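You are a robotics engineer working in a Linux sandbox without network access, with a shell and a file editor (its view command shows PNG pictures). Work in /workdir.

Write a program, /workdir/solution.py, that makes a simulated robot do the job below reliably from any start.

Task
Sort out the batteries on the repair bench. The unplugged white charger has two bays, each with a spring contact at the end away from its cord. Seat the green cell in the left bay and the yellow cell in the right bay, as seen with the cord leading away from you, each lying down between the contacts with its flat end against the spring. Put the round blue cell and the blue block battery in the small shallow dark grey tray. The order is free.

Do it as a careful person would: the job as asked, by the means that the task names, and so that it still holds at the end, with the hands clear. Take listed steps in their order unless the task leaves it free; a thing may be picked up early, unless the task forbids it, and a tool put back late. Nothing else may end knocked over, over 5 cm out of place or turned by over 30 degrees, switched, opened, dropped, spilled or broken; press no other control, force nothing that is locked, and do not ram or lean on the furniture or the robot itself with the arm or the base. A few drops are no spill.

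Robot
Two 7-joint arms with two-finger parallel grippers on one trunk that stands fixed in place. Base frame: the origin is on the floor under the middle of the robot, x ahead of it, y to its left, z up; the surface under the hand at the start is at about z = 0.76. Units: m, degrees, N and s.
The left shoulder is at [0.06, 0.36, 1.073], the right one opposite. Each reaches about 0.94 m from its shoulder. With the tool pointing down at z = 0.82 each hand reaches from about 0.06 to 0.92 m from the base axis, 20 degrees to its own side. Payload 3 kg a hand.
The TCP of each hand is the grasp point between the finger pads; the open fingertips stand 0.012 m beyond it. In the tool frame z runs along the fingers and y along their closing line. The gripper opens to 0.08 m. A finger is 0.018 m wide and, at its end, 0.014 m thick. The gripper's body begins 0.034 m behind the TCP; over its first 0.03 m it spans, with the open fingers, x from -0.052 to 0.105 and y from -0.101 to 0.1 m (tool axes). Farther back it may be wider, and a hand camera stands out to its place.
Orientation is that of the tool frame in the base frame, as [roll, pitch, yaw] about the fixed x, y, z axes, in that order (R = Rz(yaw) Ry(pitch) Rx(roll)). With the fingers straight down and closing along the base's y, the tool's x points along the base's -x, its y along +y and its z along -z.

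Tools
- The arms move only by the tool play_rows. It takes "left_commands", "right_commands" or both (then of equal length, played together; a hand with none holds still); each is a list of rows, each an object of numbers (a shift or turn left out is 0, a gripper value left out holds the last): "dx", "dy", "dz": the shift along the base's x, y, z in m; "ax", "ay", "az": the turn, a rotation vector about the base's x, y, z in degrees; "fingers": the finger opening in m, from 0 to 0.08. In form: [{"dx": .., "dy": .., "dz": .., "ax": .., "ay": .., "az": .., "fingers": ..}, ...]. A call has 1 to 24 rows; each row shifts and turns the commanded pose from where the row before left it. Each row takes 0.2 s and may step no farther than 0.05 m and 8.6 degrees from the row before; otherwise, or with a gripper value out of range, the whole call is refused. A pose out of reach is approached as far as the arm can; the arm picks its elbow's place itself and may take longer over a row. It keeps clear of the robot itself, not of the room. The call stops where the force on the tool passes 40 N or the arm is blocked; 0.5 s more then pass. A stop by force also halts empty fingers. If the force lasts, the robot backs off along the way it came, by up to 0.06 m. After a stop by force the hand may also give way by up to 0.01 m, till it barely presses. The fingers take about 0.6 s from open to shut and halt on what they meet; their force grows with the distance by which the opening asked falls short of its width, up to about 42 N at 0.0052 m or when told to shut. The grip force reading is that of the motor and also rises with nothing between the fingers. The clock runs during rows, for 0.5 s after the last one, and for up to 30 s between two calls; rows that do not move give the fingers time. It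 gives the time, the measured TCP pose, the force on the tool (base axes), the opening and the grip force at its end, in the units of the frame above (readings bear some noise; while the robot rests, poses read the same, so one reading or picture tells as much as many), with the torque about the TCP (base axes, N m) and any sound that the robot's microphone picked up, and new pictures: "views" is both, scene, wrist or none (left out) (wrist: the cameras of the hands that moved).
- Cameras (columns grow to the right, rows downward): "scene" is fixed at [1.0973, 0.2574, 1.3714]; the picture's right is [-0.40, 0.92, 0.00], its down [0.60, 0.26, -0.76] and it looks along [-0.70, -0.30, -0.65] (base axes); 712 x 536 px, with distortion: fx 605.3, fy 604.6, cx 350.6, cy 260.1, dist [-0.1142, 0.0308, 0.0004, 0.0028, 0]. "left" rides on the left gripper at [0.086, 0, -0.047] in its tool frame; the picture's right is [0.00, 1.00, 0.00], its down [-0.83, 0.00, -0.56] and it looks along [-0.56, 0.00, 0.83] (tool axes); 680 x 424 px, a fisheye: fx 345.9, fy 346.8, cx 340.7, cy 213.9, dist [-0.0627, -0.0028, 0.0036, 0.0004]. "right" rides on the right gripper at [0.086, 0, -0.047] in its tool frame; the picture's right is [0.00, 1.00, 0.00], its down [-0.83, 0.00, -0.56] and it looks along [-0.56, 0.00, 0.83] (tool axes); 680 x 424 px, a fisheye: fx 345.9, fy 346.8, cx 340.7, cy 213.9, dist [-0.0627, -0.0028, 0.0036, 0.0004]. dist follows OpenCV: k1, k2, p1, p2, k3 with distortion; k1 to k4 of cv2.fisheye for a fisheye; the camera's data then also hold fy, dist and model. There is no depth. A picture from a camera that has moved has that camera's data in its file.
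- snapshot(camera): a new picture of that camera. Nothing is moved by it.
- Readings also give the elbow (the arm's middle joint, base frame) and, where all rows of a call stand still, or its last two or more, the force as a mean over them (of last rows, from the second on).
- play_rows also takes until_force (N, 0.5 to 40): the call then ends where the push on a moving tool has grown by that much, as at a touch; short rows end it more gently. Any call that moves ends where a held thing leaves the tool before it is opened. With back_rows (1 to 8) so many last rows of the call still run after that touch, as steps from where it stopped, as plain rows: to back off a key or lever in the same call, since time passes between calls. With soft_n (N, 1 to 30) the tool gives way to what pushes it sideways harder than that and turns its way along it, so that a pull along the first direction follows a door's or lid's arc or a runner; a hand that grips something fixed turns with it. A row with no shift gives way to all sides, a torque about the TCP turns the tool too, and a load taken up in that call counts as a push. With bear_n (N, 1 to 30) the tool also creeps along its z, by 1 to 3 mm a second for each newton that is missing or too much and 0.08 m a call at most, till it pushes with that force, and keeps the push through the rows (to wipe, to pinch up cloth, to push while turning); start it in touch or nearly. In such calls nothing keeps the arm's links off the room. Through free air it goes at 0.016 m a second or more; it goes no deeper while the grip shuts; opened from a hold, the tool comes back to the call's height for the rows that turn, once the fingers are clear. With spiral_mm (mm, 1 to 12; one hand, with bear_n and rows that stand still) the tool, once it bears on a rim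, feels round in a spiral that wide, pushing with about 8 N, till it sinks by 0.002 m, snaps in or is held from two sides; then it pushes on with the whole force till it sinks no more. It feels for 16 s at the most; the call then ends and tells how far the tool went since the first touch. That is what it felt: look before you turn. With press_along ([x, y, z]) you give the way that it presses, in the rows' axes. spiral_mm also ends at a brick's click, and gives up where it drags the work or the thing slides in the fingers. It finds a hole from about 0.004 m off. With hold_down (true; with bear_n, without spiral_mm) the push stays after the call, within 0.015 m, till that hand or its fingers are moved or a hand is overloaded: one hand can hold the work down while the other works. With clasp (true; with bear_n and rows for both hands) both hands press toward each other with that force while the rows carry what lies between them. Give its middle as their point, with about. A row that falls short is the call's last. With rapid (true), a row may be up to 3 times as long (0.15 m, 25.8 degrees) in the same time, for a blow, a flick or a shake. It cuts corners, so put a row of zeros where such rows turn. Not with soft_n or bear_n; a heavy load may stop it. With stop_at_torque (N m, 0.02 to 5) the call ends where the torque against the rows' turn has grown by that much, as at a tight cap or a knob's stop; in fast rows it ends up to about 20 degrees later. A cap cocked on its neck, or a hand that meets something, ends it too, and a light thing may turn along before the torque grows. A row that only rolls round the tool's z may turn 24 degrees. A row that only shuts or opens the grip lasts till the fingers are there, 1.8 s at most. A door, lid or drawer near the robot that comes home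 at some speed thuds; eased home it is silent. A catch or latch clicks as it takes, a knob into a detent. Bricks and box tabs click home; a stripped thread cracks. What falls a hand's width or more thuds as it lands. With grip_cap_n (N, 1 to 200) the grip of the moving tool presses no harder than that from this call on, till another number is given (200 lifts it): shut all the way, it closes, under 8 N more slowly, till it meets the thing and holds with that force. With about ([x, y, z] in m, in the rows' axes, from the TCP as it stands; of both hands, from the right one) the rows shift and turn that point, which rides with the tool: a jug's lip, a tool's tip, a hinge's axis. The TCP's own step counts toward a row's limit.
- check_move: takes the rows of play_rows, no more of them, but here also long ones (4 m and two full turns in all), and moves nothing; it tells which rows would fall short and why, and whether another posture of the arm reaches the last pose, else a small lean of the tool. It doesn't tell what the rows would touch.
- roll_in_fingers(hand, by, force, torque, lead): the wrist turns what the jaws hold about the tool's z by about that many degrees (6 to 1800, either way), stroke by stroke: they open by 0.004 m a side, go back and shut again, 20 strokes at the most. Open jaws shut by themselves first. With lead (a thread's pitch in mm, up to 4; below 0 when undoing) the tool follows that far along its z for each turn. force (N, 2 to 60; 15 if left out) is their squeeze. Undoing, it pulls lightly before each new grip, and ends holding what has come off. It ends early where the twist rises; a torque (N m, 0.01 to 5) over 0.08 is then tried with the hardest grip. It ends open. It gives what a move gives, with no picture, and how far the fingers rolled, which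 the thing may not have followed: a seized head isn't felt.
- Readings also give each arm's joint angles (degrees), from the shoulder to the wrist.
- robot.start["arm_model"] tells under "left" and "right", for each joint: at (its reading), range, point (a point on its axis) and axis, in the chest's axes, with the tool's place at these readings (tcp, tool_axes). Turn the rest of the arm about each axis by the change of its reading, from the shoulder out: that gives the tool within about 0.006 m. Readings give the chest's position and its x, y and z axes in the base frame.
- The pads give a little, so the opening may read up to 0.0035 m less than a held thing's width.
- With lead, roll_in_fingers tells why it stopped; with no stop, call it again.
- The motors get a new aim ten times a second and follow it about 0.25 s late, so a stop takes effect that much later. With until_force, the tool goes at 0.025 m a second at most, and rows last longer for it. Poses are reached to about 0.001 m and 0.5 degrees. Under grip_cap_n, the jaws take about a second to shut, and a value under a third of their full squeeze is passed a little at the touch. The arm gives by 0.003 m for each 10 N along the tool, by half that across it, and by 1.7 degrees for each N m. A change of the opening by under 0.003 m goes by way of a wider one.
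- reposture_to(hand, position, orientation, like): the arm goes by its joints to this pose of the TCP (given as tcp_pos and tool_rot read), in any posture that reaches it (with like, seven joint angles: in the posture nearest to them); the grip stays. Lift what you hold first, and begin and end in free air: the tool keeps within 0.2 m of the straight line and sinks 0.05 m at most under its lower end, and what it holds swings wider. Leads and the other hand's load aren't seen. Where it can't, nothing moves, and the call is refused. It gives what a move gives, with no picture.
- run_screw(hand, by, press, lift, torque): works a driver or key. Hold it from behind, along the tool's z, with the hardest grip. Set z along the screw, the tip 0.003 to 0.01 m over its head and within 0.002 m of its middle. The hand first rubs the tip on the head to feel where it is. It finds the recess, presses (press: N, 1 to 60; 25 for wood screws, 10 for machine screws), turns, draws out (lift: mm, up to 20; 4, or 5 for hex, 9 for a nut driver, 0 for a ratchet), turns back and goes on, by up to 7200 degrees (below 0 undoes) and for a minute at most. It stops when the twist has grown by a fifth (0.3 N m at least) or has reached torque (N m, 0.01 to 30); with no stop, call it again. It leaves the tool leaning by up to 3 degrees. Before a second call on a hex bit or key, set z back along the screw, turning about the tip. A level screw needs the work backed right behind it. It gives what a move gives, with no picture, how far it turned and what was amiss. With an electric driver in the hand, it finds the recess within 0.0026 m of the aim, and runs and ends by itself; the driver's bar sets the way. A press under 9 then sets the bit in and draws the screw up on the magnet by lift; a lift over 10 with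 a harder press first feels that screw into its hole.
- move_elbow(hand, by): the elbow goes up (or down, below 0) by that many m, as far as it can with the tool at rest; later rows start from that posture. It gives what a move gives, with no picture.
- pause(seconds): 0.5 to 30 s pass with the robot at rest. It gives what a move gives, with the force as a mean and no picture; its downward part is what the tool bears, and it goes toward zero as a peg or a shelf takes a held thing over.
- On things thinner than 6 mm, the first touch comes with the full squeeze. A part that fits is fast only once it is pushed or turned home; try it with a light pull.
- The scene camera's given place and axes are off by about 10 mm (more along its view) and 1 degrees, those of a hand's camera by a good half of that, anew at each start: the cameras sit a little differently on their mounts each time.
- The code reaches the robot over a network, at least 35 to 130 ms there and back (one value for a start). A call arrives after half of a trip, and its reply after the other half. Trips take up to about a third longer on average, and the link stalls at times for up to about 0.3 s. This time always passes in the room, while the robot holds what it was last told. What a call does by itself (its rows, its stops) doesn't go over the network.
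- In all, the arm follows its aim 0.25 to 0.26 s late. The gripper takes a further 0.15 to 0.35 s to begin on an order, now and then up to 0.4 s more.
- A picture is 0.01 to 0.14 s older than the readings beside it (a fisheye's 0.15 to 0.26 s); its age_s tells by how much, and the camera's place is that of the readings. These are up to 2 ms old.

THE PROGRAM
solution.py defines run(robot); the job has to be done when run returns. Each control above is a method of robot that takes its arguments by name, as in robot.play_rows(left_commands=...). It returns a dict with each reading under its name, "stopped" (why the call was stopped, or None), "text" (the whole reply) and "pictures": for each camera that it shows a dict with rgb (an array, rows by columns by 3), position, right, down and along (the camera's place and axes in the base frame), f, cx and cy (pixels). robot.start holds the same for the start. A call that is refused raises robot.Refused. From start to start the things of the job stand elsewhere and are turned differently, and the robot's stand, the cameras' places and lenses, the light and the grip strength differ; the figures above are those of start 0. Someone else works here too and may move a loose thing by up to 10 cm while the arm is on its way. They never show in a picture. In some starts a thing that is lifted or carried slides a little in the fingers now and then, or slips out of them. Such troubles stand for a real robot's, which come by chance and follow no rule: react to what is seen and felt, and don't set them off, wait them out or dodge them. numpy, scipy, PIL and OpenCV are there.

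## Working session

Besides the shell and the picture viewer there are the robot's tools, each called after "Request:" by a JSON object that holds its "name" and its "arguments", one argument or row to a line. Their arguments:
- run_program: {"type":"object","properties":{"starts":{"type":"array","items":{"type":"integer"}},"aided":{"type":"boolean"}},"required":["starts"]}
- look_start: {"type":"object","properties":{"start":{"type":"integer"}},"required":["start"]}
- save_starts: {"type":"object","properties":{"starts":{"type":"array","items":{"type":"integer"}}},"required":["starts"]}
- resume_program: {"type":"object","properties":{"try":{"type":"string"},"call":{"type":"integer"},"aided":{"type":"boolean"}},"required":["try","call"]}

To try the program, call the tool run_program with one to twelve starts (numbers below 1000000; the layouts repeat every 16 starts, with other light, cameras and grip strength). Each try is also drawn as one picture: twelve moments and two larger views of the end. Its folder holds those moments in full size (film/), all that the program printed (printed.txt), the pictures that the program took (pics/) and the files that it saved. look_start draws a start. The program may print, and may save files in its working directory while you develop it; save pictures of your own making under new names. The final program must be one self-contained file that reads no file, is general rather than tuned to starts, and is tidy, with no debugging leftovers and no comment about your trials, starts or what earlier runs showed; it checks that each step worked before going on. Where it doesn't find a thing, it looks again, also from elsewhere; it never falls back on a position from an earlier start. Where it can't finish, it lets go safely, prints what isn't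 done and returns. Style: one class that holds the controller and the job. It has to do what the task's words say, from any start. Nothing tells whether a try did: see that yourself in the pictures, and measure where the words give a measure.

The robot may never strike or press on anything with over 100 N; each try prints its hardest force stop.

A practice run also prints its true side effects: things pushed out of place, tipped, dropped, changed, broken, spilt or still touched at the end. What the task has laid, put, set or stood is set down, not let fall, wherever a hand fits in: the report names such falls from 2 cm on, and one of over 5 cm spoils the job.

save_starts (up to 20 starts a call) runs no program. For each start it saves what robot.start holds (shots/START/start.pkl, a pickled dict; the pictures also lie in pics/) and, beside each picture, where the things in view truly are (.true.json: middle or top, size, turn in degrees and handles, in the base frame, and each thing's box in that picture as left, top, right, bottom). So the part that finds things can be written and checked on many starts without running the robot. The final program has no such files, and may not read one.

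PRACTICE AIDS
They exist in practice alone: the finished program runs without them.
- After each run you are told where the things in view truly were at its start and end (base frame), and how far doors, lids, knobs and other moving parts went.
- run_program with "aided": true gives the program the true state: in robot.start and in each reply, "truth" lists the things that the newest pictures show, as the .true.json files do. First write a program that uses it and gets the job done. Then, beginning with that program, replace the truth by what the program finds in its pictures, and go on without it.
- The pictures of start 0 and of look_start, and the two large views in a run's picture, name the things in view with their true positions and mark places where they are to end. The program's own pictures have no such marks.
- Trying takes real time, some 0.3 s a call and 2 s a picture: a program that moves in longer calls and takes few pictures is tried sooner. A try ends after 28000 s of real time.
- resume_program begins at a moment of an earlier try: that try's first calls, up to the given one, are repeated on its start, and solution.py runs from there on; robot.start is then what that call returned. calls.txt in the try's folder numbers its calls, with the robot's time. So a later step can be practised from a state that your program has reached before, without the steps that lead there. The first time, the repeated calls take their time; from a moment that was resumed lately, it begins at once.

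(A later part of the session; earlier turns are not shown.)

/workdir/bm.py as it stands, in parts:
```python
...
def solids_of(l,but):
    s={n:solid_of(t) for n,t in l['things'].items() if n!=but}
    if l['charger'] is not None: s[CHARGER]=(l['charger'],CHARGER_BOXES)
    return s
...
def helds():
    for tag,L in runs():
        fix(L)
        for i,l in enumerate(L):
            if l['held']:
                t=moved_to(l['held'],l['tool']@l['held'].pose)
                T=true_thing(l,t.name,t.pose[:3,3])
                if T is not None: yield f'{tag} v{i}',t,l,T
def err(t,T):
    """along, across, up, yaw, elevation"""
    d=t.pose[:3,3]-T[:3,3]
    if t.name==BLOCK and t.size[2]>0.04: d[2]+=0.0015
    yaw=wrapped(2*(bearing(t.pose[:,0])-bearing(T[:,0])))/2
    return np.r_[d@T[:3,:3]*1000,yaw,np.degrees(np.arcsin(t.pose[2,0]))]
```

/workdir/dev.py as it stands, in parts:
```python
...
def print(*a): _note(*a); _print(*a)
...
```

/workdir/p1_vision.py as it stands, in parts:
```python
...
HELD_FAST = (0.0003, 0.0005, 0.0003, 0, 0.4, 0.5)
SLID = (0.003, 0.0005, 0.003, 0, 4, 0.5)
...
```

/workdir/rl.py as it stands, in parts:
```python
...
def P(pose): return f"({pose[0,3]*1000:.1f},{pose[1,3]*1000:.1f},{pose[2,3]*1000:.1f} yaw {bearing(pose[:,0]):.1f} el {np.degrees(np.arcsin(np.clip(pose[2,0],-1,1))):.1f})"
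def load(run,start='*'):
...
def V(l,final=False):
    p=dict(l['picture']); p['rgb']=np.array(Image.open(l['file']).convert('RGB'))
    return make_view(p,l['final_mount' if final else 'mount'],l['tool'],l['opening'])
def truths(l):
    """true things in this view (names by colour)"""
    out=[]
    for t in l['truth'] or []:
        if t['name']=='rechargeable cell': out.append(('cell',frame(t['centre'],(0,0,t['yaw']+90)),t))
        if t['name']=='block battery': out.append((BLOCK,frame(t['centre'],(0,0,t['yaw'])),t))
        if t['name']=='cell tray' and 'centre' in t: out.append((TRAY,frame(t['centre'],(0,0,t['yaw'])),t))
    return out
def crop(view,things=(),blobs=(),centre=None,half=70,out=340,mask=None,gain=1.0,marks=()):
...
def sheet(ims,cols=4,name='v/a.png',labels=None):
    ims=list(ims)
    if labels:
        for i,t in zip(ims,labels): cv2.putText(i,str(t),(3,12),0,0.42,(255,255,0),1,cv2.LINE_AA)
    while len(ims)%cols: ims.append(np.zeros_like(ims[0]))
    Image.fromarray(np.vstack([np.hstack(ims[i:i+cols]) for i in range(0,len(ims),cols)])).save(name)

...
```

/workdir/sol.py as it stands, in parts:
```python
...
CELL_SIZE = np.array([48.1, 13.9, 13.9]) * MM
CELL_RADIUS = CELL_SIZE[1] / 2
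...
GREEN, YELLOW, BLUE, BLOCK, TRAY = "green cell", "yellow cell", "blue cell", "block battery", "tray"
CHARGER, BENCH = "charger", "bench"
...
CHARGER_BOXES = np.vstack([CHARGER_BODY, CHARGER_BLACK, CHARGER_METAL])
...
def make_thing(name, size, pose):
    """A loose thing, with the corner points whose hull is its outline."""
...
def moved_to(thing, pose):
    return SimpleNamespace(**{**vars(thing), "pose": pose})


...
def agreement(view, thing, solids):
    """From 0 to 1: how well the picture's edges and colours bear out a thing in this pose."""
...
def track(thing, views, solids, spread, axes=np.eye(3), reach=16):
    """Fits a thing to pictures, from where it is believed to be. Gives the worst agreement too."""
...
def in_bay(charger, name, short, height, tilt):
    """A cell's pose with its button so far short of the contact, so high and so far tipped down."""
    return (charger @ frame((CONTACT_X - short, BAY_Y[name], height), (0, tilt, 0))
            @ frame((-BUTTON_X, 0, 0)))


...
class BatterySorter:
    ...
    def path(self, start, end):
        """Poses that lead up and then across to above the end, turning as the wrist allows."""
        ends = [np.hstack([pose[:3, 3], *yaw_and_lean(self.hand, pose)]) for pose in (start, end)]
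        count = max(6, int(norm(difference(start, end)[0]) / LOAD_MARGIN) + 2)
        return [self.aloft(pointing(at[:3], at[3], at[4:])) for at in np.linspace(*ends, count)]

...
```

```bash
cd /workdir && for s in 66 71 73; do echo "=== $s"; grep -n "yellow" -m1 runs/016_start$s/log.txt >/dev/null; awk '/inspect yellow/{f=1} f' runs/016_start$s/log.txt | cut -c1-210 | head -48; done
```

```text
=== 66
  [320s v38 c185 r] inspect yellow cell (691.0,-127.0,767.0 yaw 57.7 el 0.0) 0.95 votes 2.0 q 0 47 27
  [320s v38 c186 r] grasp cost 4.95 open 0.034 grip (0.4,0.0,10.4 yaw 180.0 el 24.0)
  [341s v40 c199 r]   held (-0.4,0.0,10.6 yaw 180.0 el 23.8) -> (0.2,-0.7,11.3 yaw -178.7 el 24.3) ag 0.98 votes 3.00
  [345s v41 c203 r]   held (0.2,-0.7,11.3 yaw -178.7 el 24.3) -> (0.2,-0.4,11.3 yaw -177.9 el 24.6) ag 0.93 votes 4.00
  [354s v41 c209 r]   feel 10 False left [ 0.4 -0.7  1.9] [2.4, 0.0, 1.8]
  [354s v42 c211 r]   held (0.2,-0.4,11.3 yaw -177.9 el 24.6) -> (0.1,0.1,11.0 yaw -179.1 el 24.6) ag 0.62 votes 4.00
  [354s v42 c211 r] release (758.6,-24.5,799.2 yaw 0.9 el 0.5) F [2.4, -0.2, 2.5] (-0.3,-24.6,13.2 yaw 0.7 el 0.5)
  [364s v42 c217 r]   feel 12 True left [ 0.1  0.8 13.1] [0.3, -0.5, 2.1]
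The yellow cell: it did not go down into its bay.
  [377s v44 c226 r] inspect yellow cell (761.9,-23.9,797.2 yaw 0.6 el 0.0) 0.88 votes 0.0 q 17 58 13
  [377s v44 c227 r] grasp cost 0.81 open 0.034 grip (-0.0,0.0,7.6 yaw -0.0 el 10.0)
The yellow cell: the fingers did not get hold of it.
  [405s v47 c247 r] inspect yellow cell (761.7,-23.5,797.2 yaw 0.3 el 0.0) 0.88 votes 0.0 q 39 50 -18
  [405s v47 c248 r] grasp cost 0.81 open 0.034 grip (-0.0,0.0,7.6 yaw -0.0 el 10.0)
  [427s v49 c263 r]   held (-0.4,0.0,7.4 yaw 0.0 el 10.0) -> (-7.4,-1.0,9.0 yaw 0.6 el 7.2) ag 0.91 votes 1.00
  [427s v49 c264 r]   route bench (540.0,0.0,767.0 yaw -0.8 el 0.0)
  [432s v50 c267 r]   held (-7.4,-1.0,9.0 yaw 0.6 el 7.2) -> (-6.9,-0.9,9.0 yaw 1.0 el 7.1) ag 0.95 votes 2.00
  [432s v50 c268 r]   route bench (540.0,0.0,767.0 yaw -0.8 el 0.0)
  [437s v50 c270 r] release (540.4,-0.2,765.6 yaw -0.5 el 0.0) F [0.2, -1.0, 1.2] (-217.2,-6.0,-20.4 yaw 0.3 el 0.0)
  [451s v52 c280 r] inspect yellow cell (543.4,-1.1,767.0 yaw 0.0 el 0.0) 0.94 votes 2.0 q 54 25 -14
  [451s v52 c281 r] grasp cost 1.61 open 0.034 grip (-0.1,0.0,9.8 yaw -0.0 el 26.0)
  [476s v54 c296 r]   held (-0.2,0.0,9.6 yaw -0.0 el 26.3) -> (-0.1,-0.7,9.4 yaw -0.2 el 26.4) ag 1.00 votes 3.00
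  [482s v55 c300 r]   held (-0.1,-0.7,9.4 yaw -0.2 el 26.4) -> (0.1,-0.4,9.4 yaw 0.5 el 26.5) ag 1.00 votes 3.62
  [490s v55 c306 r]   feel 10 False left [-0.8 -0.7  0.6] [-0.5, 0.3, 1.0]
  [491s v56 c308 r]   held (0.1,-0.4,9.4 yaw 0.5 el 26.5) -> (-0.5,-0.2,10.1 yaw -0.1 el 27.0) ag 0.95 votes 3.71
  [491s v56 c308 r] release (756.7,-23.2,796.6 yaw -0.4 el -0.5) F [0.6, -0.7, 0.1] (-0.3,-25.5,10.6 yaw 0.4 el -0.5)
  [504s v56 c316 r]   feel 12 True left [-0.5  0.6  8.1] [-0.6, -1.1, 0.1]
  [504s v56 c316 r] pressed tip z 800.0 F [-0.6, -1.1, 0.1]
  [516s v58 c324 r] inspect yellow cell (757.4,-22.8,793.0 yaw -0.9 el 0.0) 0.97 votes 0.0 q 34 48 -9
  [535s v60 c332 l] inspect blue cell (602.2,148.7,771.0 yaw 13.7 el 0.0) 0.92 votes 0.0 q -24 41 47
  [546s v62 c339 l] inspect block battery (594.6,176.2,786.5 yaw 14.2 el 0.0) 0.95 votes 0.0 q -2 19 22
  [559s v64 c346 l] inspect green cell (757.9,27.4,793.0 yaw -0.7 el 0.0) 0.95 votes 0.0 q 0 66 45
  [580s v66 c355 r] inspect yellow cell (756.9,-22.8,793.0 yaw -0.9 el 0.0) 0.97 votes 0.0 q 13 60 20
All four batteries are in place.
=== 71
  [267s v37 c176 r] inspect yellow cell (679.2,-124.7,767.0 yaw 52.3 el 0.0) 0.89 votes 2.0 q -1 46 28
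  [267s v37 c177 r] grasp cost 3.91 open 0.034 grip (0.0,0.0,7.9 yaw -180.0 el 12.0)
  [290s v39 c191 r]   held (0.7,0.0,7.6 yaw 180.0 el 11.9) -> (0.8,-0.6,7.3 yaw -179.9 el 11.9) ag 0.93 votes 3.00
   c 193 STOP stopped in row 10 (right hand): the held thing left the tool; the commanded pose is now the measured one
The yellow cell: it slipped out of the fingers.
  [307s v41 c203 r] inspect yellow cell (661.5,-92.7,767.0 yaw 40.0 el 0.0) 0.87 votes 1.0 q 9 53 23
  [307s v41 c204 r] grasp cost 3.91 open 0.034 grip (0.0,0.0,7.9 yaw 180.0 el 12.0)
  [329s v43 c218 r]   held (-0.8,0.0,7.5 yaw 180.0 el 12.4) -> (-0.7,-0.6,7.5 yaw -179.4 el 12.3) ag 0.92 votes 2.00
  [333s v44 c222 r]   held (-0.7,-0.6,7.5 yaw -179.4 el 12.3) -> (-0.7,-0.2,7.2 yaw -179.7 el 12.4) ag 0.89 votes 3.00
  [341s v44 c227 r]   feel 10 False left [0.3 0.3 1.1] [1.9, 0.9, 1.8]
The yellow cell: it does not lie squarely in the fingers.
  [343s v45 c231 r]   route bench (540.0,-120.0,767.0 yaw -0.3 el 0.0)
  [350s v45 c233 r] release (540.5,-120.3,768.3 yaw -0.3 el 0.1) F [-0.7, 0.7, 1.2] (-168.0,-121.8,-17.7 yaw -0.0 el 0.1)
  [364s v47 c244 r] inspect yellow cell (540.9,-120.6,767.0 yaw -0.2 el 0.0) 0.79 votes 2.0 q 12 25 13
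  [364s v47 c245 r] grasp cost 0.81 open 0.034 grip (-0.0,-0.0,7.6 yaw -0.0 el 10.0)
  [383s v49 c259 r]   held (0.2,0.0,7.8 yaw 0.0 el 9.8) -> (0.4,0.1,7.8 yaw 0.0 el 9.7) ag 0.93 votes 3.00
  [389s v50 c263 r]   held (0.4,0.1,7.8 yaw 0.0 el 9.7) -> (0.4,0.5,7.5 yaw 0.5 el 9.8) ag 0.97 votes 4.00
  [397s v50 c269 r]   feel 10 False left [-1.1 -0.   0.4] [0.7, 0.5, -1.2]
  [398s v51 c271 r]   held (0.4,0.5,7.5 yaw 0.5 el 9.8) -> (0.6,-0.0,8.1 yaw 0.4 el 9.7) ag 0.77 votes 4.00
  [398s v51 c271 r] release (708.4,-25.3,796.8 yaw -0.7 el 0.2) F [-1.2, -0.8, 0.4] (0.2,-24.7,10.8 yaw -0.3 el 0.2)
  [408s v51 c277 r]   feel 12 True left [-0.   1.   8.2] [0.5, -0.2, 3.1]
  [408s v51 c277 r] pressed tip z 800.1 F [0.5, -0.2, 3.1]
  [420s v53 c285 r] inspect yellow cell (708.5,-25.4,793.0 yaw -0.5 el 0.0) 0.96 votes 0.0 q 44 41 -19
  [432s v55 c292 r] inspect blue cell (562.9,36.2,771.0 yaw -46.2 el 0.0) 0.99 votes 0.0 q 28 34 7
  [444s v57 c299 r] inspect block battery (583.7,56.5,786.5 yaw 134.1 el 0.0) 0.97 votes 0.0 q 64 39 -25
  [464s v59 c307 l] inspect green cell (708.5,23.8,793.0 yaw -0.5 el 0.0) 0.95 votes 0.0 q 0 61 42
  [487s v61 c316 r] inspect yellow cell (708.3,-25.6,793.0 yaw -0.5 el 0.0) 0.94 votes 0.0 q 31 54 -7
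All four batteries are in place.
=== 73
  [292s v38 c182 r] inspect yellow cell (672.2,-105.4,767.0 yaw 128.7 el 0.0) 0.88 votes 2.0 q -14 48 40
  [292s v38 c183 r] grasp cost 0.81 open 0.034 grip (-0.0,0.0,7.6 yaw -0.0 el 10.0)
  [314s v40 c196 r]   held (0.1,0.0,6.8 yaw 0.0 el 9.7) -> (-0.1,-1.0,7.1 yaw 0.3 el 9.6) ag 0.98 votes 3.00
  [325s v41 c201 r]   held (-0.1,-1.0,7.1 yaw 0.3 el 9.6) -> (-1.1,-0.7,6.6 yaw 1.2 el 9.0) ag 0.89 votes 4.00
  [334s v41 c207 r]   feel 10 False left [0.3 1.8 0.8] [-0.3, -0.1, 2.3]
  [335s v42 c209 r]   held (-1.1,-0.7,6.6 yaw 1.2 el 9.0) -> (-1.6,-1.0,6.2 yaw 0.7 el 9.0) ag 0.76 votes 5.00
  [335s v42 c209 r] release (705.7,-22.4,798.0 yaw 1.0 el 0.1) F [-0.3, -1.0, 2.9] (0.0,-23.0,12.0 yaw 0.5 el 0.1)
  [347s v42 c217 r]   feel 12 True left [0.1 0.7 8.5] [-0.3, 0.5, 0.5]
  [347s v42 c217 r] pressed tip z 800.4 F [-0.3, 0.5, 0.5]
  [359s v44 c225 r] inspect yellow cell (710.3,-22.7,797.2 yaw -0.2 el 0.0) 0.68 votes 0.0 q 12 42 21
  [359s v44 c226 r] grasp cost 0.31 open 0.034 grip (0.0,0.0,6.1 yaw -180.0 el 0.0)
  [377s v46 c240 r]   held (-1.5,0.0,7.1 yaw 180.0 el -0.4) -> (3.6,-0.2,9.7 yaw 179.9 el 1.7) ag 0.91 votes 1.00
  [377s v46 c241 r]   route bench (540.0,0.0,767.0 yaw 0.1 el 0.0)
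  [382s v47 c244 r]   held (3.6,-0.2,9.7 yaw 179.9 el 1.7) -> (3.3,-0.2,9.9 yaw 179.9 el 1.6) ag 0.95 votes 2.00
  [382s v47 c245 r]   route bench (540.0,0.0,767.0 yaw 0.1 el 0.0)
  [386s v47 c247 r] release (540.0,0.8,769.1 yaw 0.3 el 0.1) F [0.2, -1.0, -0.4] (-165.3,1.2,-16.9 yaw 0.2 el 0.1)
  [400s v49 c257 r] inspect yellow cell (541.9,0.6,767.0 yaw 0.1 el 0.0) 0.81 votes 2.0 q -11 46 51
  [400s v49 c258 r] grasp cost 0.81 open 0.034 grip (-0.0,0.0,7.6 yaw -0.0 el 10.0)
  [420s v51 c272 r]   held (-0.5,0.0,7.4 yaw -0.0 el 10.2) -> (-0.2,-0.6,6.9 yaw 0.9 el 10.7) ag 0.81 votes 3.00
  [424s v52 c276 r]   held (-0.2,-0.6,6.9 yaw 0.9 el 10.7) -> (0.1,-0.5,7.6 yaw 1.1 el 10.4) ag 0.87 votes 4.00
  [433s v52 c282 r]   feel 10 False left [-0.2  2.   0.1] [-1.8, -1.5, 2.2]
  [434s v53 c284 r]   held (0.1,-0.5,7.6 yaw 1.1 el 10.4) -> (-0.2,-1.0,7.3 yaw 0.7 el 10.4) ag 0.75 votes 4.00
  [434s v53 c284 r] release (705.1,-22.1,797.3 yaw 0.9 el -0.2) F [-1.7, -0.2, 2.4] (-0.3,-22.5,11.3 yaw 0.7 el -0.2)
  [445s v53 c291 r]   feel 12 True left [0.2 0.1 8.3] [0.5, 1.0, 0.5]
  [445s v53 c291 r] pressed tip z 800.2 F [0.5, 1.0, 0.5]
  [457s v55 c299 r] inspect yellow cell (705.5,-22.6,793.0 yaw -0.9 el 0.0) 0.82 votes 0.0 q 13 41 20
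  [468s v57 c305 r] inspect tray (393.4,33.3,766.0 yaw 106.9 el 0.0) 0.94 votes 0.0 q 6 19 42
  [482s v59 c312 r] inspect blue cell (398.2,19.6,771.0 yaw 16.6 el 0.0) 0.93 votes 0.0 q 24 14 25
  [494s v61 c319 r] inspect block battery (386.9,47.2,786.5 yaw 16.5 el 0.0) 0.92 votes 0.0 q -4 32 53
  [516s v63 c328 l] inspect green cell (705.3,25.0,793.0 yaw 0.1 el 0.0) 0.99 votes 0.0 q 12 53 20
  [546s v65 c339 r] inspect yellow cell (710.0,-22.6,797.2 yaw 0.3 el 0.0) 0.74 votes 0.0 q 7 57 30
  [546s v65 c340 r] grasp cost 0.31 open 0.034 grip (0.0,0.0,6.1 yaw -0.0 el 0.0)
The yellow cell: the fingers did not get hold of it.
  [575s v68 c359 r] inspect yellow cell (705.3,-18.8,793.0 yaw -0.7 el 0.0) 0.82 votes 0.0 q 28 41 1
  [588s v70 c366 r] inspect blue cell (397.9,19.5,771.0 yaw 16.3 el 0.0) 0.97 votes 0.0 q 7 26 38
  [599s v72 c373 r] inspect block battery (387.3,47.4,786.5 yaw 17.0 el 0.0) 0.93 votes 0.0 q 40 13 12
  [620s v74 c381 l] inspect green cell (705.0,28.6,793.0 yaw 0.1 el 0.0) 0.98 votes 0.0 q -3 63 48
  [643s v76 c390 r] inspect yellow cell (705.7,-19.1,793.0 yaw -0.1 el 0.0) 0.77 votes 0.0 q 9 56 28
All four batteries are in place.
```

```bash
cd /workdir && cat rl.py ed.py
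```

```text
"""offline helpers: load recorded views"""
import pickle, glob, os, sys
from PIL import Image
from sol import *
import sol
def P(pose): return f"({pose[0,3]*1000:.1f},{pose[1,3]*1000:.1f},{pose[2,3]*1000:.1f} yaw {bearing(pose[:,0]):.1f} el {np.degrees(np.arcsin(np.clip(pose[2,0],-1,1))):.1f})"
def load(run,start='*'):
    d=glob.glob(f'/workdir/runs/{int(run):03d}_start{start}')[0]
    L=pickle.load(open(d+'/log.pkl','rb'))
    fs=sorted((f for f in glob.glob(d+'/pics/*.png') if not os.path.basename(f).startswith('000_')),key=lambda f:int(os.path.basename(f).split('_')[0]))
    assert len(fs)==len(L),(len(fs),len(L))
    for l,f in zip(L,fs): l['file']=f
    for h in SIDE:
        m=[l['mount'] for l in L if l['hand']==h and l['mount'] is not None]
        for l in L:
            if l['hand']==h: l['final_mount']=m[-1] if m else None
    return L
def V(l,final=False):
    p=dict(l['picture']); p['rgb']=np.array(Image.open(l['file']).convert('RGB'))
    return make_view(p,l['final_mount' if final else 'mount'],l['tool'],l['opening'])
def truths(l):
    """true things in this view (names by colour)"""
    out=[]
    for t in l['truth'] or []:
        if t['name']=='rechargeable cell': out.append(('cell',frame(t['centre'],(0,0,t['yaw']+90)),t))
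        if t['name']=='block battery': out.append((BLOCK,frame(t['centre'],(0,0,t['yaw'])),t))
        if t['name']=='cell tray' and 'centre' in t: out.append((TRAY,frame(t['centre'],(0,0,t['yaw'])),t))
    return out
def crop(view,things=(),blobs=(),centre=None,half=70,out=340,mask=None,gain=1.0,marks=()):
    if centre is None: centre=project(view,things[0].pose[:3,3])
    s=out/(2*half); x0,y0=centre[0]-half,centre[1]-half
    M=np.array([[s,0,-x0*s],[0,s,-y0*s]])
    rgb=np.clip(view.rgb*gain,0,255).astype(np.uint8)
    if mask is not None: rgb=rgb.copy(); rgb[mask]=rgb[mask]//2+np.array([127,0,127],np.uint8)
    im=cv2.warpAffine(rgb,M,(out,out),flags=cv2.INTER_CUBIC)
    f=lambda p:np.round(((np.asarray(p)-(x0,y0))*s)*16).astype(np.int32)
    for c in cv2.findContours(view.clear.astype(np.uint8),cv2.RETR_LIST,cv2.CHAIN_APPROX_NONE)[0]: cv2.polylines(im,[f(c[:,0])],True,(0,255,255),1,cv2.LINE_AA,4)
    for t in things:
        rim=rim_of(view,corners_of(t),200)
        cv2.polylines(im,[f(project(view,rim))],True,(255,0,0),1,cv2.LINE_AA,4)
    for b in blobs:
        if b is None: continue
        for p in project(view,view.pose[:3,3]+np.c_[b.edge,np.ones(len(b.edge))]@b.axes.T): cv2.circle(im,tuple(map(int,f(p))),14,(255,255,255),-1,cv2.LINE_AA,4)
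    for p in marks: cv2.circle(im,tuple(map(int,f(p))),14,(255,0,255),-1,cv2.LINE_AA,4)
    return im
def sheet(ims,cols=4,name='v/a.png',labels=None):
    ims=list(ims)
    if labels:
        for i,t in zip(ims,labels): cv2.putText(i,str(t),(3,12),0,0.42,(255,255,0),1,cv2.LINE_AA)
    while len(ims)%cols: ims.append(np.zeros_like(ims[0]))
    Image.fromarray(np.vstack([np.hstack(ims[i:i+cols]) for i in range(0,len(ims),cols)])).save(name)

np.set_printoptions(legacy='1.25',suppress=True,linewidth=200)
def edit(path, *pairs):
    s=open(path).read()
    for a,b in zip(pairs[::2],pairs[1::2]):
        if isinstance(a,tuple):
            i=s.index(a[0]); j=s.index(a[1],i+1); s=s[:i]+b+s[j:]
        else:
            assert s.count(a)==1,(s.count(a),a); s=s.replace(a,b)
    open(path,'w').write(s)
```

```bash
cd /workdir && cat > k1.py <<'E'
from rl import *
ims=[];lab=[]
L=load(16,73)
for i in (43,44,54,55,64,65):
    l=L[i]; v=V(l); ch=L[i+1]['charger']
    seat=make_thing(YELLOW,CELL_SIZE,in_bay(ch,YELLOW,0,CELL_RADIUS,0))
    sol_={CHARGER:(ch,CHARGER_BOXES)}
    a=agreement(v,seat,sol_); s,t=track(seat,[v],sol_,(0.001,0.001,0,0,0,1),reach=8)
    ims.append(crop(v,[seat],half=70)); lab.append(f"73 v{i} ag {a:.2f} {s:.2f}")
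    print(i,P(seat.pose),[P(p) for n,p,t in truths(l) if n=='cell'][-3:])
for st,idx in ((66,(41,42,43,44)),(71,(44,45))):
    L=load(16,st)
    for i in idx:
        l=L[i]; v=V(l)
        t=moved_to(l['held'],l['tool']@l['held'].pose) if l['held'] else make_thing(YELLOW,CELL_SIZE,in_bay(l['charger'],YELLOW,0,CELL_RADIUS,0))
        ims.append(crop(v,[t],half=90)); lab.append(f"{st} v{i}")
        print(st,i,P(t.pose),[P(p) for n,p,t in truths(l) if n=='cell'][-3:], P(l['charger']))
sheet(ims,4,labels=lab)
E
python k1.py | tail -20
```

```text
43 (705.6,-24.4,793.0 yaw 0.5 el 0.0) ['(707.0,26.0,793.0 yaw 0.0 el 0.0)', '(708.0,-23.0,793.0 yaw 1.0 el 0.0)', '(399.0,19.0,771.0 yaw -164.0 el 0.0)']
44 (705.6,-24.8,793.0 yaw 0.5 el 0.0) ['(707.0,26.0,793.0 yaw 0.0 el 0.0)', '(708.0,-23.0,793.0 yaw 1.0 el 0.0)', '(399.0,19.0,771.0 yaw -164.0 el 0.0)']
54 (705.4,-24.8,793.0 yaw 0.3 el 0.0) ['(707.0,25.0,793.0 yaw 0.0 el 0.0)', '(707.0,-23.0,793.0 yaw 0.0 el 0.0)', '(399.0,19.0,771.0 yaw -164.0 el 0.0)']
55 (705.3,-25.2,793.0 yaw 0.2 el 0.0) ['(707.0,25.0,793.0 yaw 0.0 el 0.0)', '(707.0,-23.0,793.0 yaw 0.0 el 0.0)', '(399.0,19.0,771.0 yaw -164.0 el 0.0)']
64 (705.3,-25.2,793.0 yaw 0.4 el 0.0) ['(707.0,25.0,793.0 yaw 0.0 el 0.0)', '(707.0,-23.0,793.0 yaw 0.0 el 0.0)', '(399.0,19.0,771.0 yaw -164.0 el 0.0)']
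65 (705.3,-24.9,793.0 yaw 0.3 el 0.0) ['(707.0,25.0,793.0 yaw 0.0 el 0.0)', '(707.0,-23.0,793.0 yaw 0.0 el 0.0)', '(399.0,19.0,771.0 yaw -164.0 el 0.0)']
66 41 (755.6,-24.2,826.5 yaw 0.2 el -16.9) ['(758.0,24.0,793.0 yaw 0.0 el 0.0)', '(757.0,-24.0,827.0 yaw 2.0 el 0.0)', '(603.0,149.0,771.0 yaw 14.0 el 0.0)'] (757.6,0.1,786.0 yaw -0.0 el 0.0)
66 42 (758.6,-25.0,798.9 yaw -0.2 el 0.6) ['(759.0,24.0,793.0 yaw 0.0 el 0.0)', '(760.0,-24.0,800.0 yaw 2.0 el 0.0)', '(603.0,149.0,771.0 yaw 14.0 el 0.0)'] (758.1,0.4,786.0 yaw -0.1 el 0.0)
66 43 (758.5,-24.9,793.0 yaw 0.2 el 0.0) ['(759.0,24.0,793.0 yaw 0.0 el 0.0)', '(760.0,-24.0,797.0 yaw 0.0 el 0.0)', '(603.0,149.0,771.0 yaw 14.0 el 0.0)'] (758.8,0.1,786.0 yaw 0.2 el 0.0)
66 44 (758.2,-24.8,793.0 yaw 0.3 el 0.0) ['(759.0,24.0,793.0 yaw 0.0 el 0.0)', '(760.0,-24.0,797.0 yaw 0.0 el 0.0)', '(603.0,149.0,771.0 yaw 14.0 el 0.0)'] (758.5,0.2,786.0 yaw 0.3 el 0.0)
71 44 (705.6,-24.6,825.0 yaw -1.4 el -17.0) ['(709.0,25.0,793.0 yaw 0.0 el 0.0)', '(706.0,-24.0,825.0 yaw 27.0 el 0.0)', '(563.0,36.0,771.0 yaw -46.0 el 0.0)'] (709.4,0.8,786.0 yaw -1.6 el 0.0)
71 45 (709.7,-24.1,798.1 yaw -0.3 el 0.1) ['(710.0,24.0,793.0 yaw 0.0 el 0.0)', '(710.0,-24.0,798.0 yaw 0.0 el 0.0)', '(563.0,36.0,771.0 yaw -46.0 el 0.0)'] (709.1,0.5,786.0 yaw -0.3 el 0.0)
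```

View /workdir/v/a.png

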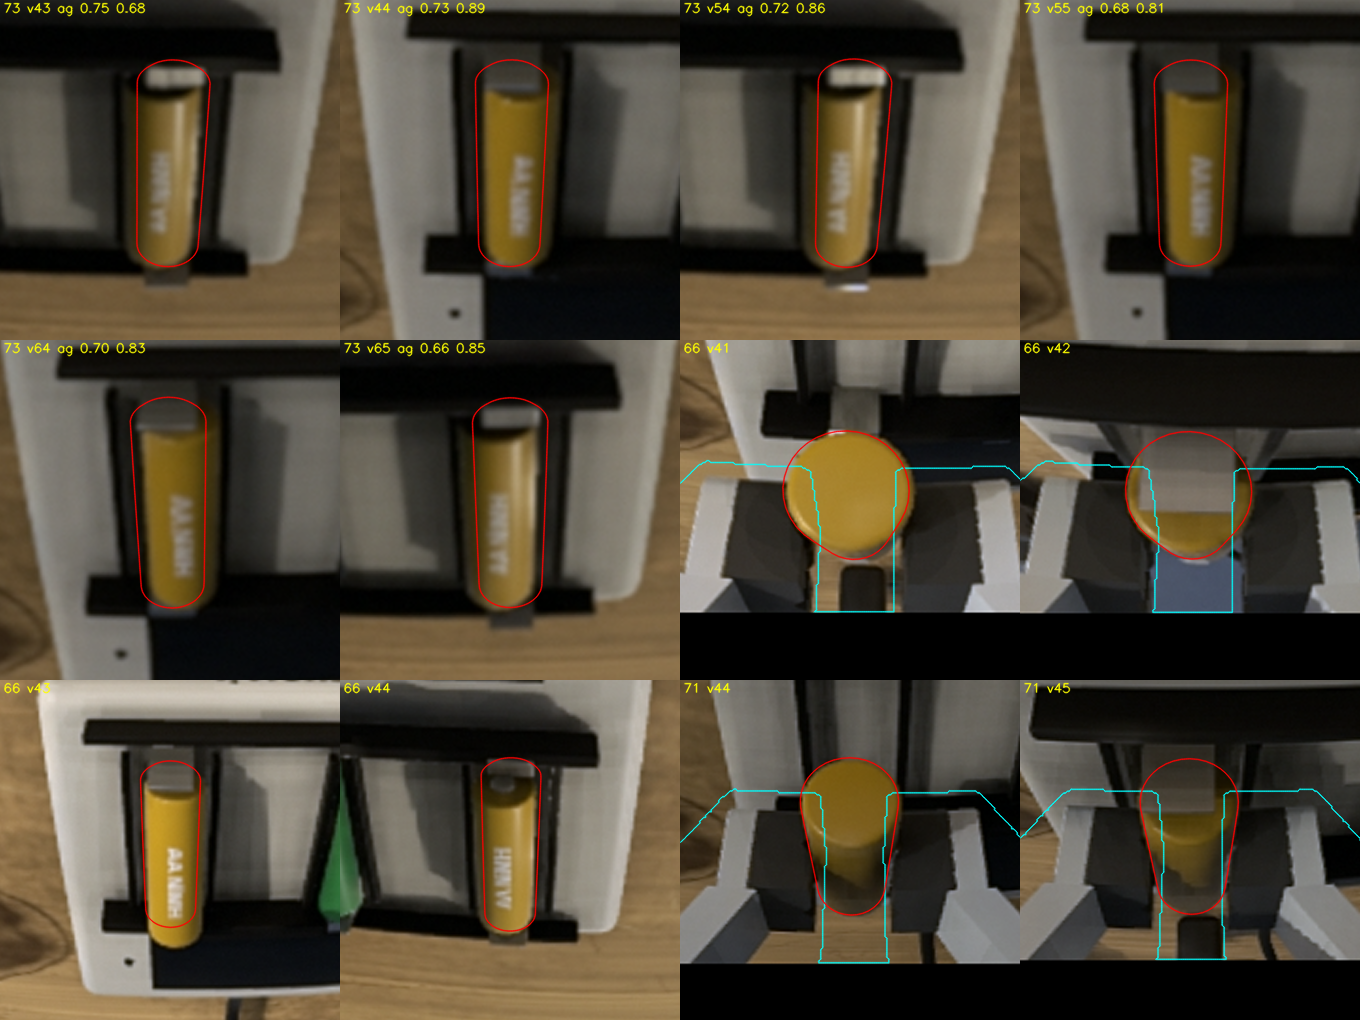

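```bash
cd /workdir && cat bm.py; cat b1.py; echo; cat runs/01[0-6]_*/printed.txt | grep "^The " | sed 's/^The [a-z]* [a-z]*: //' | cut -c1-70 | sort | uniq -c | sort -rn | head -20; cat > k2.py <<'E'
import re,glob,numpy as np
R=[]
for f in sorted(glob.glob('runs/01*_start*/')):
    import os
    t=open(f+'log.txt').read() if os.path.exists(f+'log.txt') else open(f+'printed.txt').read()
    for m in re.finditer(r'feel 10 (\w+) left \[([^\]]*)\]',t):
        R.append([m[1]=='True']+[float(x) for x in m[2].split()])
R=np.array(R); print(len(R),R[:,0].sum()); F=R[R[:,0]==0][:,1:]
print(F.mean(0),F.std(0),F.min(0),F.max(0))
E
python k2.py
```

```text
"""benchmark data: inspection pairs and in-hand views with truth"""
from rl import *
import functools
def runs():
    for d in sorted(glob.glob('/workdir/runs/*')):
        n,s=os.path.basename(d).split('_start')
        if int(n)>=8 and s.isdigit() and os.path.exists(d+'/log.pkl'):
            try: L=load(n,s)
            except AssertionError: continue
            if any(l['truth'] for l in L): yield f'{int(n)}/{s}',L
def named(l):
    """truth by name; cells are told apart by what follows them in the list / by order"""
    out={}; T=l['truth'] or []
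    cells=[t for t in T if t['name']=='rechargeable cell']
    for k,p,t in truths(l):
        if k!='cell': out[k]=t
    return out,cells
def true_thing(l,name,near):
    kind='cell' if name in CELLS else name
    c=[x for x in truths(l) if x[0]==kind]
    if not c: return None
    x=min(c,key=lambda x:norm(x[1][:3,3]-near))
    return x[1] if norm(x[1][:2,3]-near[:2])<0.02 else None
def solids_of(l,but):
    s={n:solid_of(t) for n,t in l['things'].items() if n!=but}
    if l['charger'] is not None: s[CHARGER]=(l['charger'],CHARGER_BOXES)
    return s
def fresh(t):
    n=make_thing(t.name,min(SIZES[t.name],key=lambda s:norm(s-t.size)),t.pose); n.trust=t.trust; return n
def fix(L):
    for l in L:
        l['things']={n:fresh(t) for n,t in l['things'].items()}
        if l['held']: l['held']=fresh(l['held'])
    return L
def pairs():
    for tag,L in runs():
        fix(L); i=0
        while i<len(L)-1:
            a,b=L[i],L[i+1]
            if a['where'][-2:]==['inspect','look'] and b['where'][-2:]==['inspect','look']:
                aim=[(l['tool'][:3,3]+l['tool'][:3,2]*0.075) for l in (a,b)]
                mid=np.mean(aim,0)
                cand=[t for t in a['things'].values() if (t.name==TRAY)==(a['tool'][2,3]-BENCH_Z>0.112 and abs(mid[2]-0.801)<0.002)]
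                if cand:
                    g=min(cand,key=lambda t:norm(t.pose[:2,3]-mid[:2]))
                    if norm(g.pose[:2,3]-mid[:2])<0.02:
                        T=true_thing(b,g.name,g.pose[:3,3]); T0=true_thing(a,g.name,g.pose[:3,3])
                        if T is not None and T0 is not None and norm(T[:3,3]-T0[:3,3])>0.0015: T=None
                        yield f'{tag} v{i}',g,(a,b),T
                i+=2
            else: i+=1
def helds():
    for tag,L in runs():
        fix(L)
        for i,l in enumerate(L):
            if l['held']:
                t=moved_to(l['held'],l['tool']@l['held'].pose)
                T=true_thing(l,t.name,t.pose[:3,3])
                if T is not None: yield f'{tag} v{i}',t,l,T
def err(t,T):
    """along, across, up, yaw, elevation"""
    d=t.pose[:3,3]-T[:3,3]
    if t.name==BLOCK and t.size[2]>0.04: d[2]+=0.0015
    yaw=wrapped(2*(bearing(t.pose[:,0])-bearing(T[:,0])))/2
    return np.r_[d@T[:3,:3]*1000,yaw,np.degrees(np.arcsin(t.pose[2,0]))]
from bm import *
import time
E=[];t0=time.time()
for tag,g,ls,T in pairs():
    vs=[V(l) for l in ls]
    gs=[g]+[t for v in vs for t in sightings(v,ls[0]["charger"]) if t.name==g.name]
    t=triangulate(gs,vs,solids_of(ls[1],g.name))
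    if T is None: print(tag,g.name,'no truth near', t and P(t.pose)); continue
    if t is None: print(tag,g.name,'FAILED'); continue
    e=err(t,T); E.append(e)
    if abs(e[:3]).max()>1.6 or abs(e[3])>2 or t.trust<.75: print(tag,g.name,'z',T[2,3],np.round(e,1),round(t.trust,2))
E=np.array(E); print(len(E),'rms',np.round(np.sqrt((E**2).mean(0)),2),round(time.time()-t0))

     82 the hand cannot get at it.
     54 it slipped out of the fingers.
     28 the charger is not where it was.
     28 the block battery is not to be seen.
     26 the blue cell is not to be seen.
      7 it is no longer where it was.
      3 the yellow cell is not to be seen.
      3 the green cell is not to be seen.
      3 it found no way there; nothing moved.
      3 it does not lie squarely in the fingers.
      3 it did not go down into its bay.
      2 the tray is no longer where it was.
      2 the fingers did not get hold of it.
      1 there is no place to put it.
      1 the arm was stopped: stopped in row 2 (right hand): the held thing lef
      1 it did not go between the contacts.
51 0.0
[-0.25294118 -0.01960784  0.41568627] [0.63380363 0.79063628 0.64545851] [-1.8 -2.  -0.7] [2.  2.  2.6]
```

```bash
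cd /workdir && python - <<'E'
import json,glob,collections
c=collections.defaultdict(list)
for f in glob.glob('shots/*/pics/*scene*.true.json'):
    d=json.load(open(f))
    T=d if isinstance(d,list) else d.get('things',d)
    for t in T:
        c[t['name']].append(t.get('size'))
for k,v in c.items(): print(k,len(v),v[0])
E
awk 'length>100{print FILENAME": "FNR": "length}' p1_vision.py p2_job.py; python - <<'E'
import re
s=open('/workdir/sol.py').read()
for n in sorted(set(re.findall(r'\b[A-Z][A-Z_]{2,}\b',s))|set(re.findall(r'def (\w+)',s))):
    if len(re.findall(r'\b'+n+r'\b',s))<2: print('unused',n)
E
grep -l "did not go down" runs/*/printed.txt
```

```text
rechargeable cell 168 [0.014, 0.05, 0.014]
left charger bay 56 [0.019, 0.054]
right charger bay 56 [0.019, 0.054]
cell tray 112 [0.094, 0.064]
block battery 56 [0.026, 0.018, 0.048]
right spring contact 56 None
left spring contact 56 None
battery charger 55 [0.115, 0.13, 0.038]
pedal circuit board 22 [0.09, 0.06, 0.02]
open pedal shell 21 [0.066, 0.12, 0.036]
tool drawer 30 None
lesson disc 28 [0.12, 0.12, 0.001]
pliers 14 [0.173, 0.04, 0.016]
heat knob 2 None
lead drawer 26 None
string packet 2 [0.11, 0.11, 0.006]
music disc 17 [0.12, 0.12, 0.001]
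solder reel 1 [0.054, 0.054, 0.028]
battery charger cord 4 None
battery charger plug 3 [0.034, 0.038, 0.043]
p1_vision.py: 436: 101
p1_vision.py: 562: 104
p1_vision.py: 613: 101
p1_vision.py: 646: 101
p2_job.py: 35: 102
p2_job.py: 123: 103
p2_job.py: 136: 105
p2_job.py: 396: 102
p2_job.py: 459: 105
p2_job.py: 474: 101
p2_job.py: 479: 101
p2_job.py: 495: 102
unused CHAIN_APPROX_SIMPLE
unused INTER_LINEAR
unused MORPH_CLOSE
unused MORPH_ELLIPSE
unused MORPH_OPEN
unused RETR_EXTERNAL
unused TM_CCORR
unused __init__
runs/010_start5/printed.txt
runs/011_start12/printed.txt
runs/016_start66/printed.txt
```

View /workdir/start0/pics/000_scene.png

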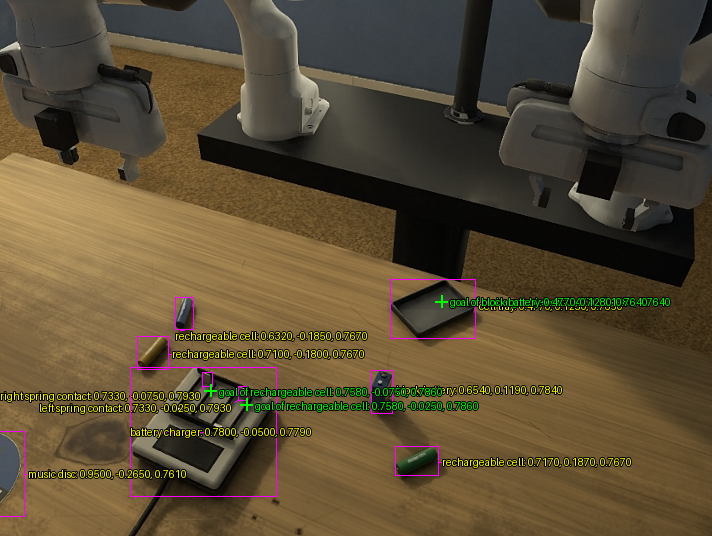

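```bash
cd /workdir && cp p1_vision.py old1_v2.py && cp p2_job.py old2_v2.py && python - <<'E'
import json,glob,collections,numpy as np
c=collections.defaultdict(list)
for f in glob.glob('shots/*/pics/*.true.json'):
    d=json.load(open(f))
    T=d if isinstance(d,list) else d.get('things',d)
    for t in T:
        if 'centre' in t: c[t['name']].append(t['centre'])
for k,v in c.items():
    v=np.array(v); print(k,len(v),'x',v[:,0].min(),v[:,0].max(),'|y|',abs(v[:,1]).min(),abs(v[:,1]).max())
E
cat > k3.py <<'E'
from bm import *
R=[]
for tag,t,l,T in helds():
    if 'insert' not in l['where']: continue
    v=V(l); s=solids_of(l,t.name)
    (fast,a),(slid,b)=[track(t,[v],s,sp,l['tool'][:3,:3],r) for sp,r in ((HELD_FAST,8),(SLID,40))]
    R.append((fast,slid,tag,np.round(err(t,T),1),np.round(err(b,T),1)))
R.sort(key=lambda r:r[0])
print(len(R))
for r in R[:10]: print('%.2f %.2f'%r[:2],*r[2:])
E
python k3.py | tail -12
```

```text
rechargeable cell 504 x 0.56 0.785 |y| 0.06 0.243
block battery 168 x 0.415 0.771 |y| 0.065 0.424
cell tray 168 x 0.395 0.598 |y| 0.01 0.232
right spring contact 168 x 0.683 0.783 |y| 0.025 0.075
left spring contact 168 x 0.683 0.783 |y| 0.025 0.075
battery charger 165 x 0.73 0.83 |y| 0.0 0.05
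pedal circuit board 66 x 0.865 0.965 |y| 0.2 0.3
open pedal shell 63 x 0.84 0.94 |y| 0.345 0.445
tool drawer 90 x 0.53 0.63 |y| 0.285 0.385
lesson disc 84 x 0.845 0.945 |y| 0.295 0.395
pliers 42 x 0.724 0.824 |y| 0.525 0.576
heat knob 6 x 0.99 1.04 |y| 0.235 0.285
lead drawer 78 x 0.53 0.63 |y| 0.285 0.385
string packet 6 x 0.77 0.87 |y| 0.51 0.56
music disc 51 x 0.9 1.0 |y| 0.165 0.265
solder reel 3 x 0.965 0.965 |y| 0.375 0.375
battery charger cord 12 x 0.929 0.979 |y| 0.001 0.001
battery charger plug 9 x 0.957 1.007 |y| 0.013 0.013
56
0.45 0.00 16/71 v45 [-0.3 -0.1  0.1 -0.3  0.1] [ 3.9  0.9 -3.8  0.2 -9.5]
0.74 0.77 14/13 v57 [ 3.8 -1.5  0.9 -1.8 -0.2] [ 4.  -2.1 -0.4 -2.2  4.1]
0.75 0.65 15/27 v73 [-0.6  0.  -0.  -0.1 -0.2] [-11.1   0.2  -1.2  -0.8  -6.3]
0.77 0.66 15/19 v77 [-0.3 -0.1  0.   1.3 -0.1] [ 4.   0.4 -3.3  1.5  9.7]
0.84 0.88 15/19 v61 [ 0.7  0.  -0.1  0.2 -0.2] [-0.7  0.5 -0.4  0.2  0.3]
0.85 0.85 16/73 v42 [-1.7  0.5 -0.3 -1.5  0.1] [ 0.1  0.8  0.6 -1.3 -2.3]
0.85 0.94 10/0 v64 [ 0.7 -0.5  1.   0.5 -0.1] [ 0.8 -1.4  1.4  1.1  0.8]
0.86 0.89 13/9 v58 [-0.2 -1.1 -0.6  0.3  0.2] [ 3.1 -1.  -3.5 -0.5 -3.6]
0.86 0.84 16/73 v53 [-1.5  0.4  0.  -1.4 -0.2] [-2.1  0.9  0.1 -1.1 -0.6]
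0.88 0.92 11/3 v40 [-0.5 -0.8 -0.1  0.3  0.1] [-2.6 -1.1  0.9 -0.1 -0.5]
```

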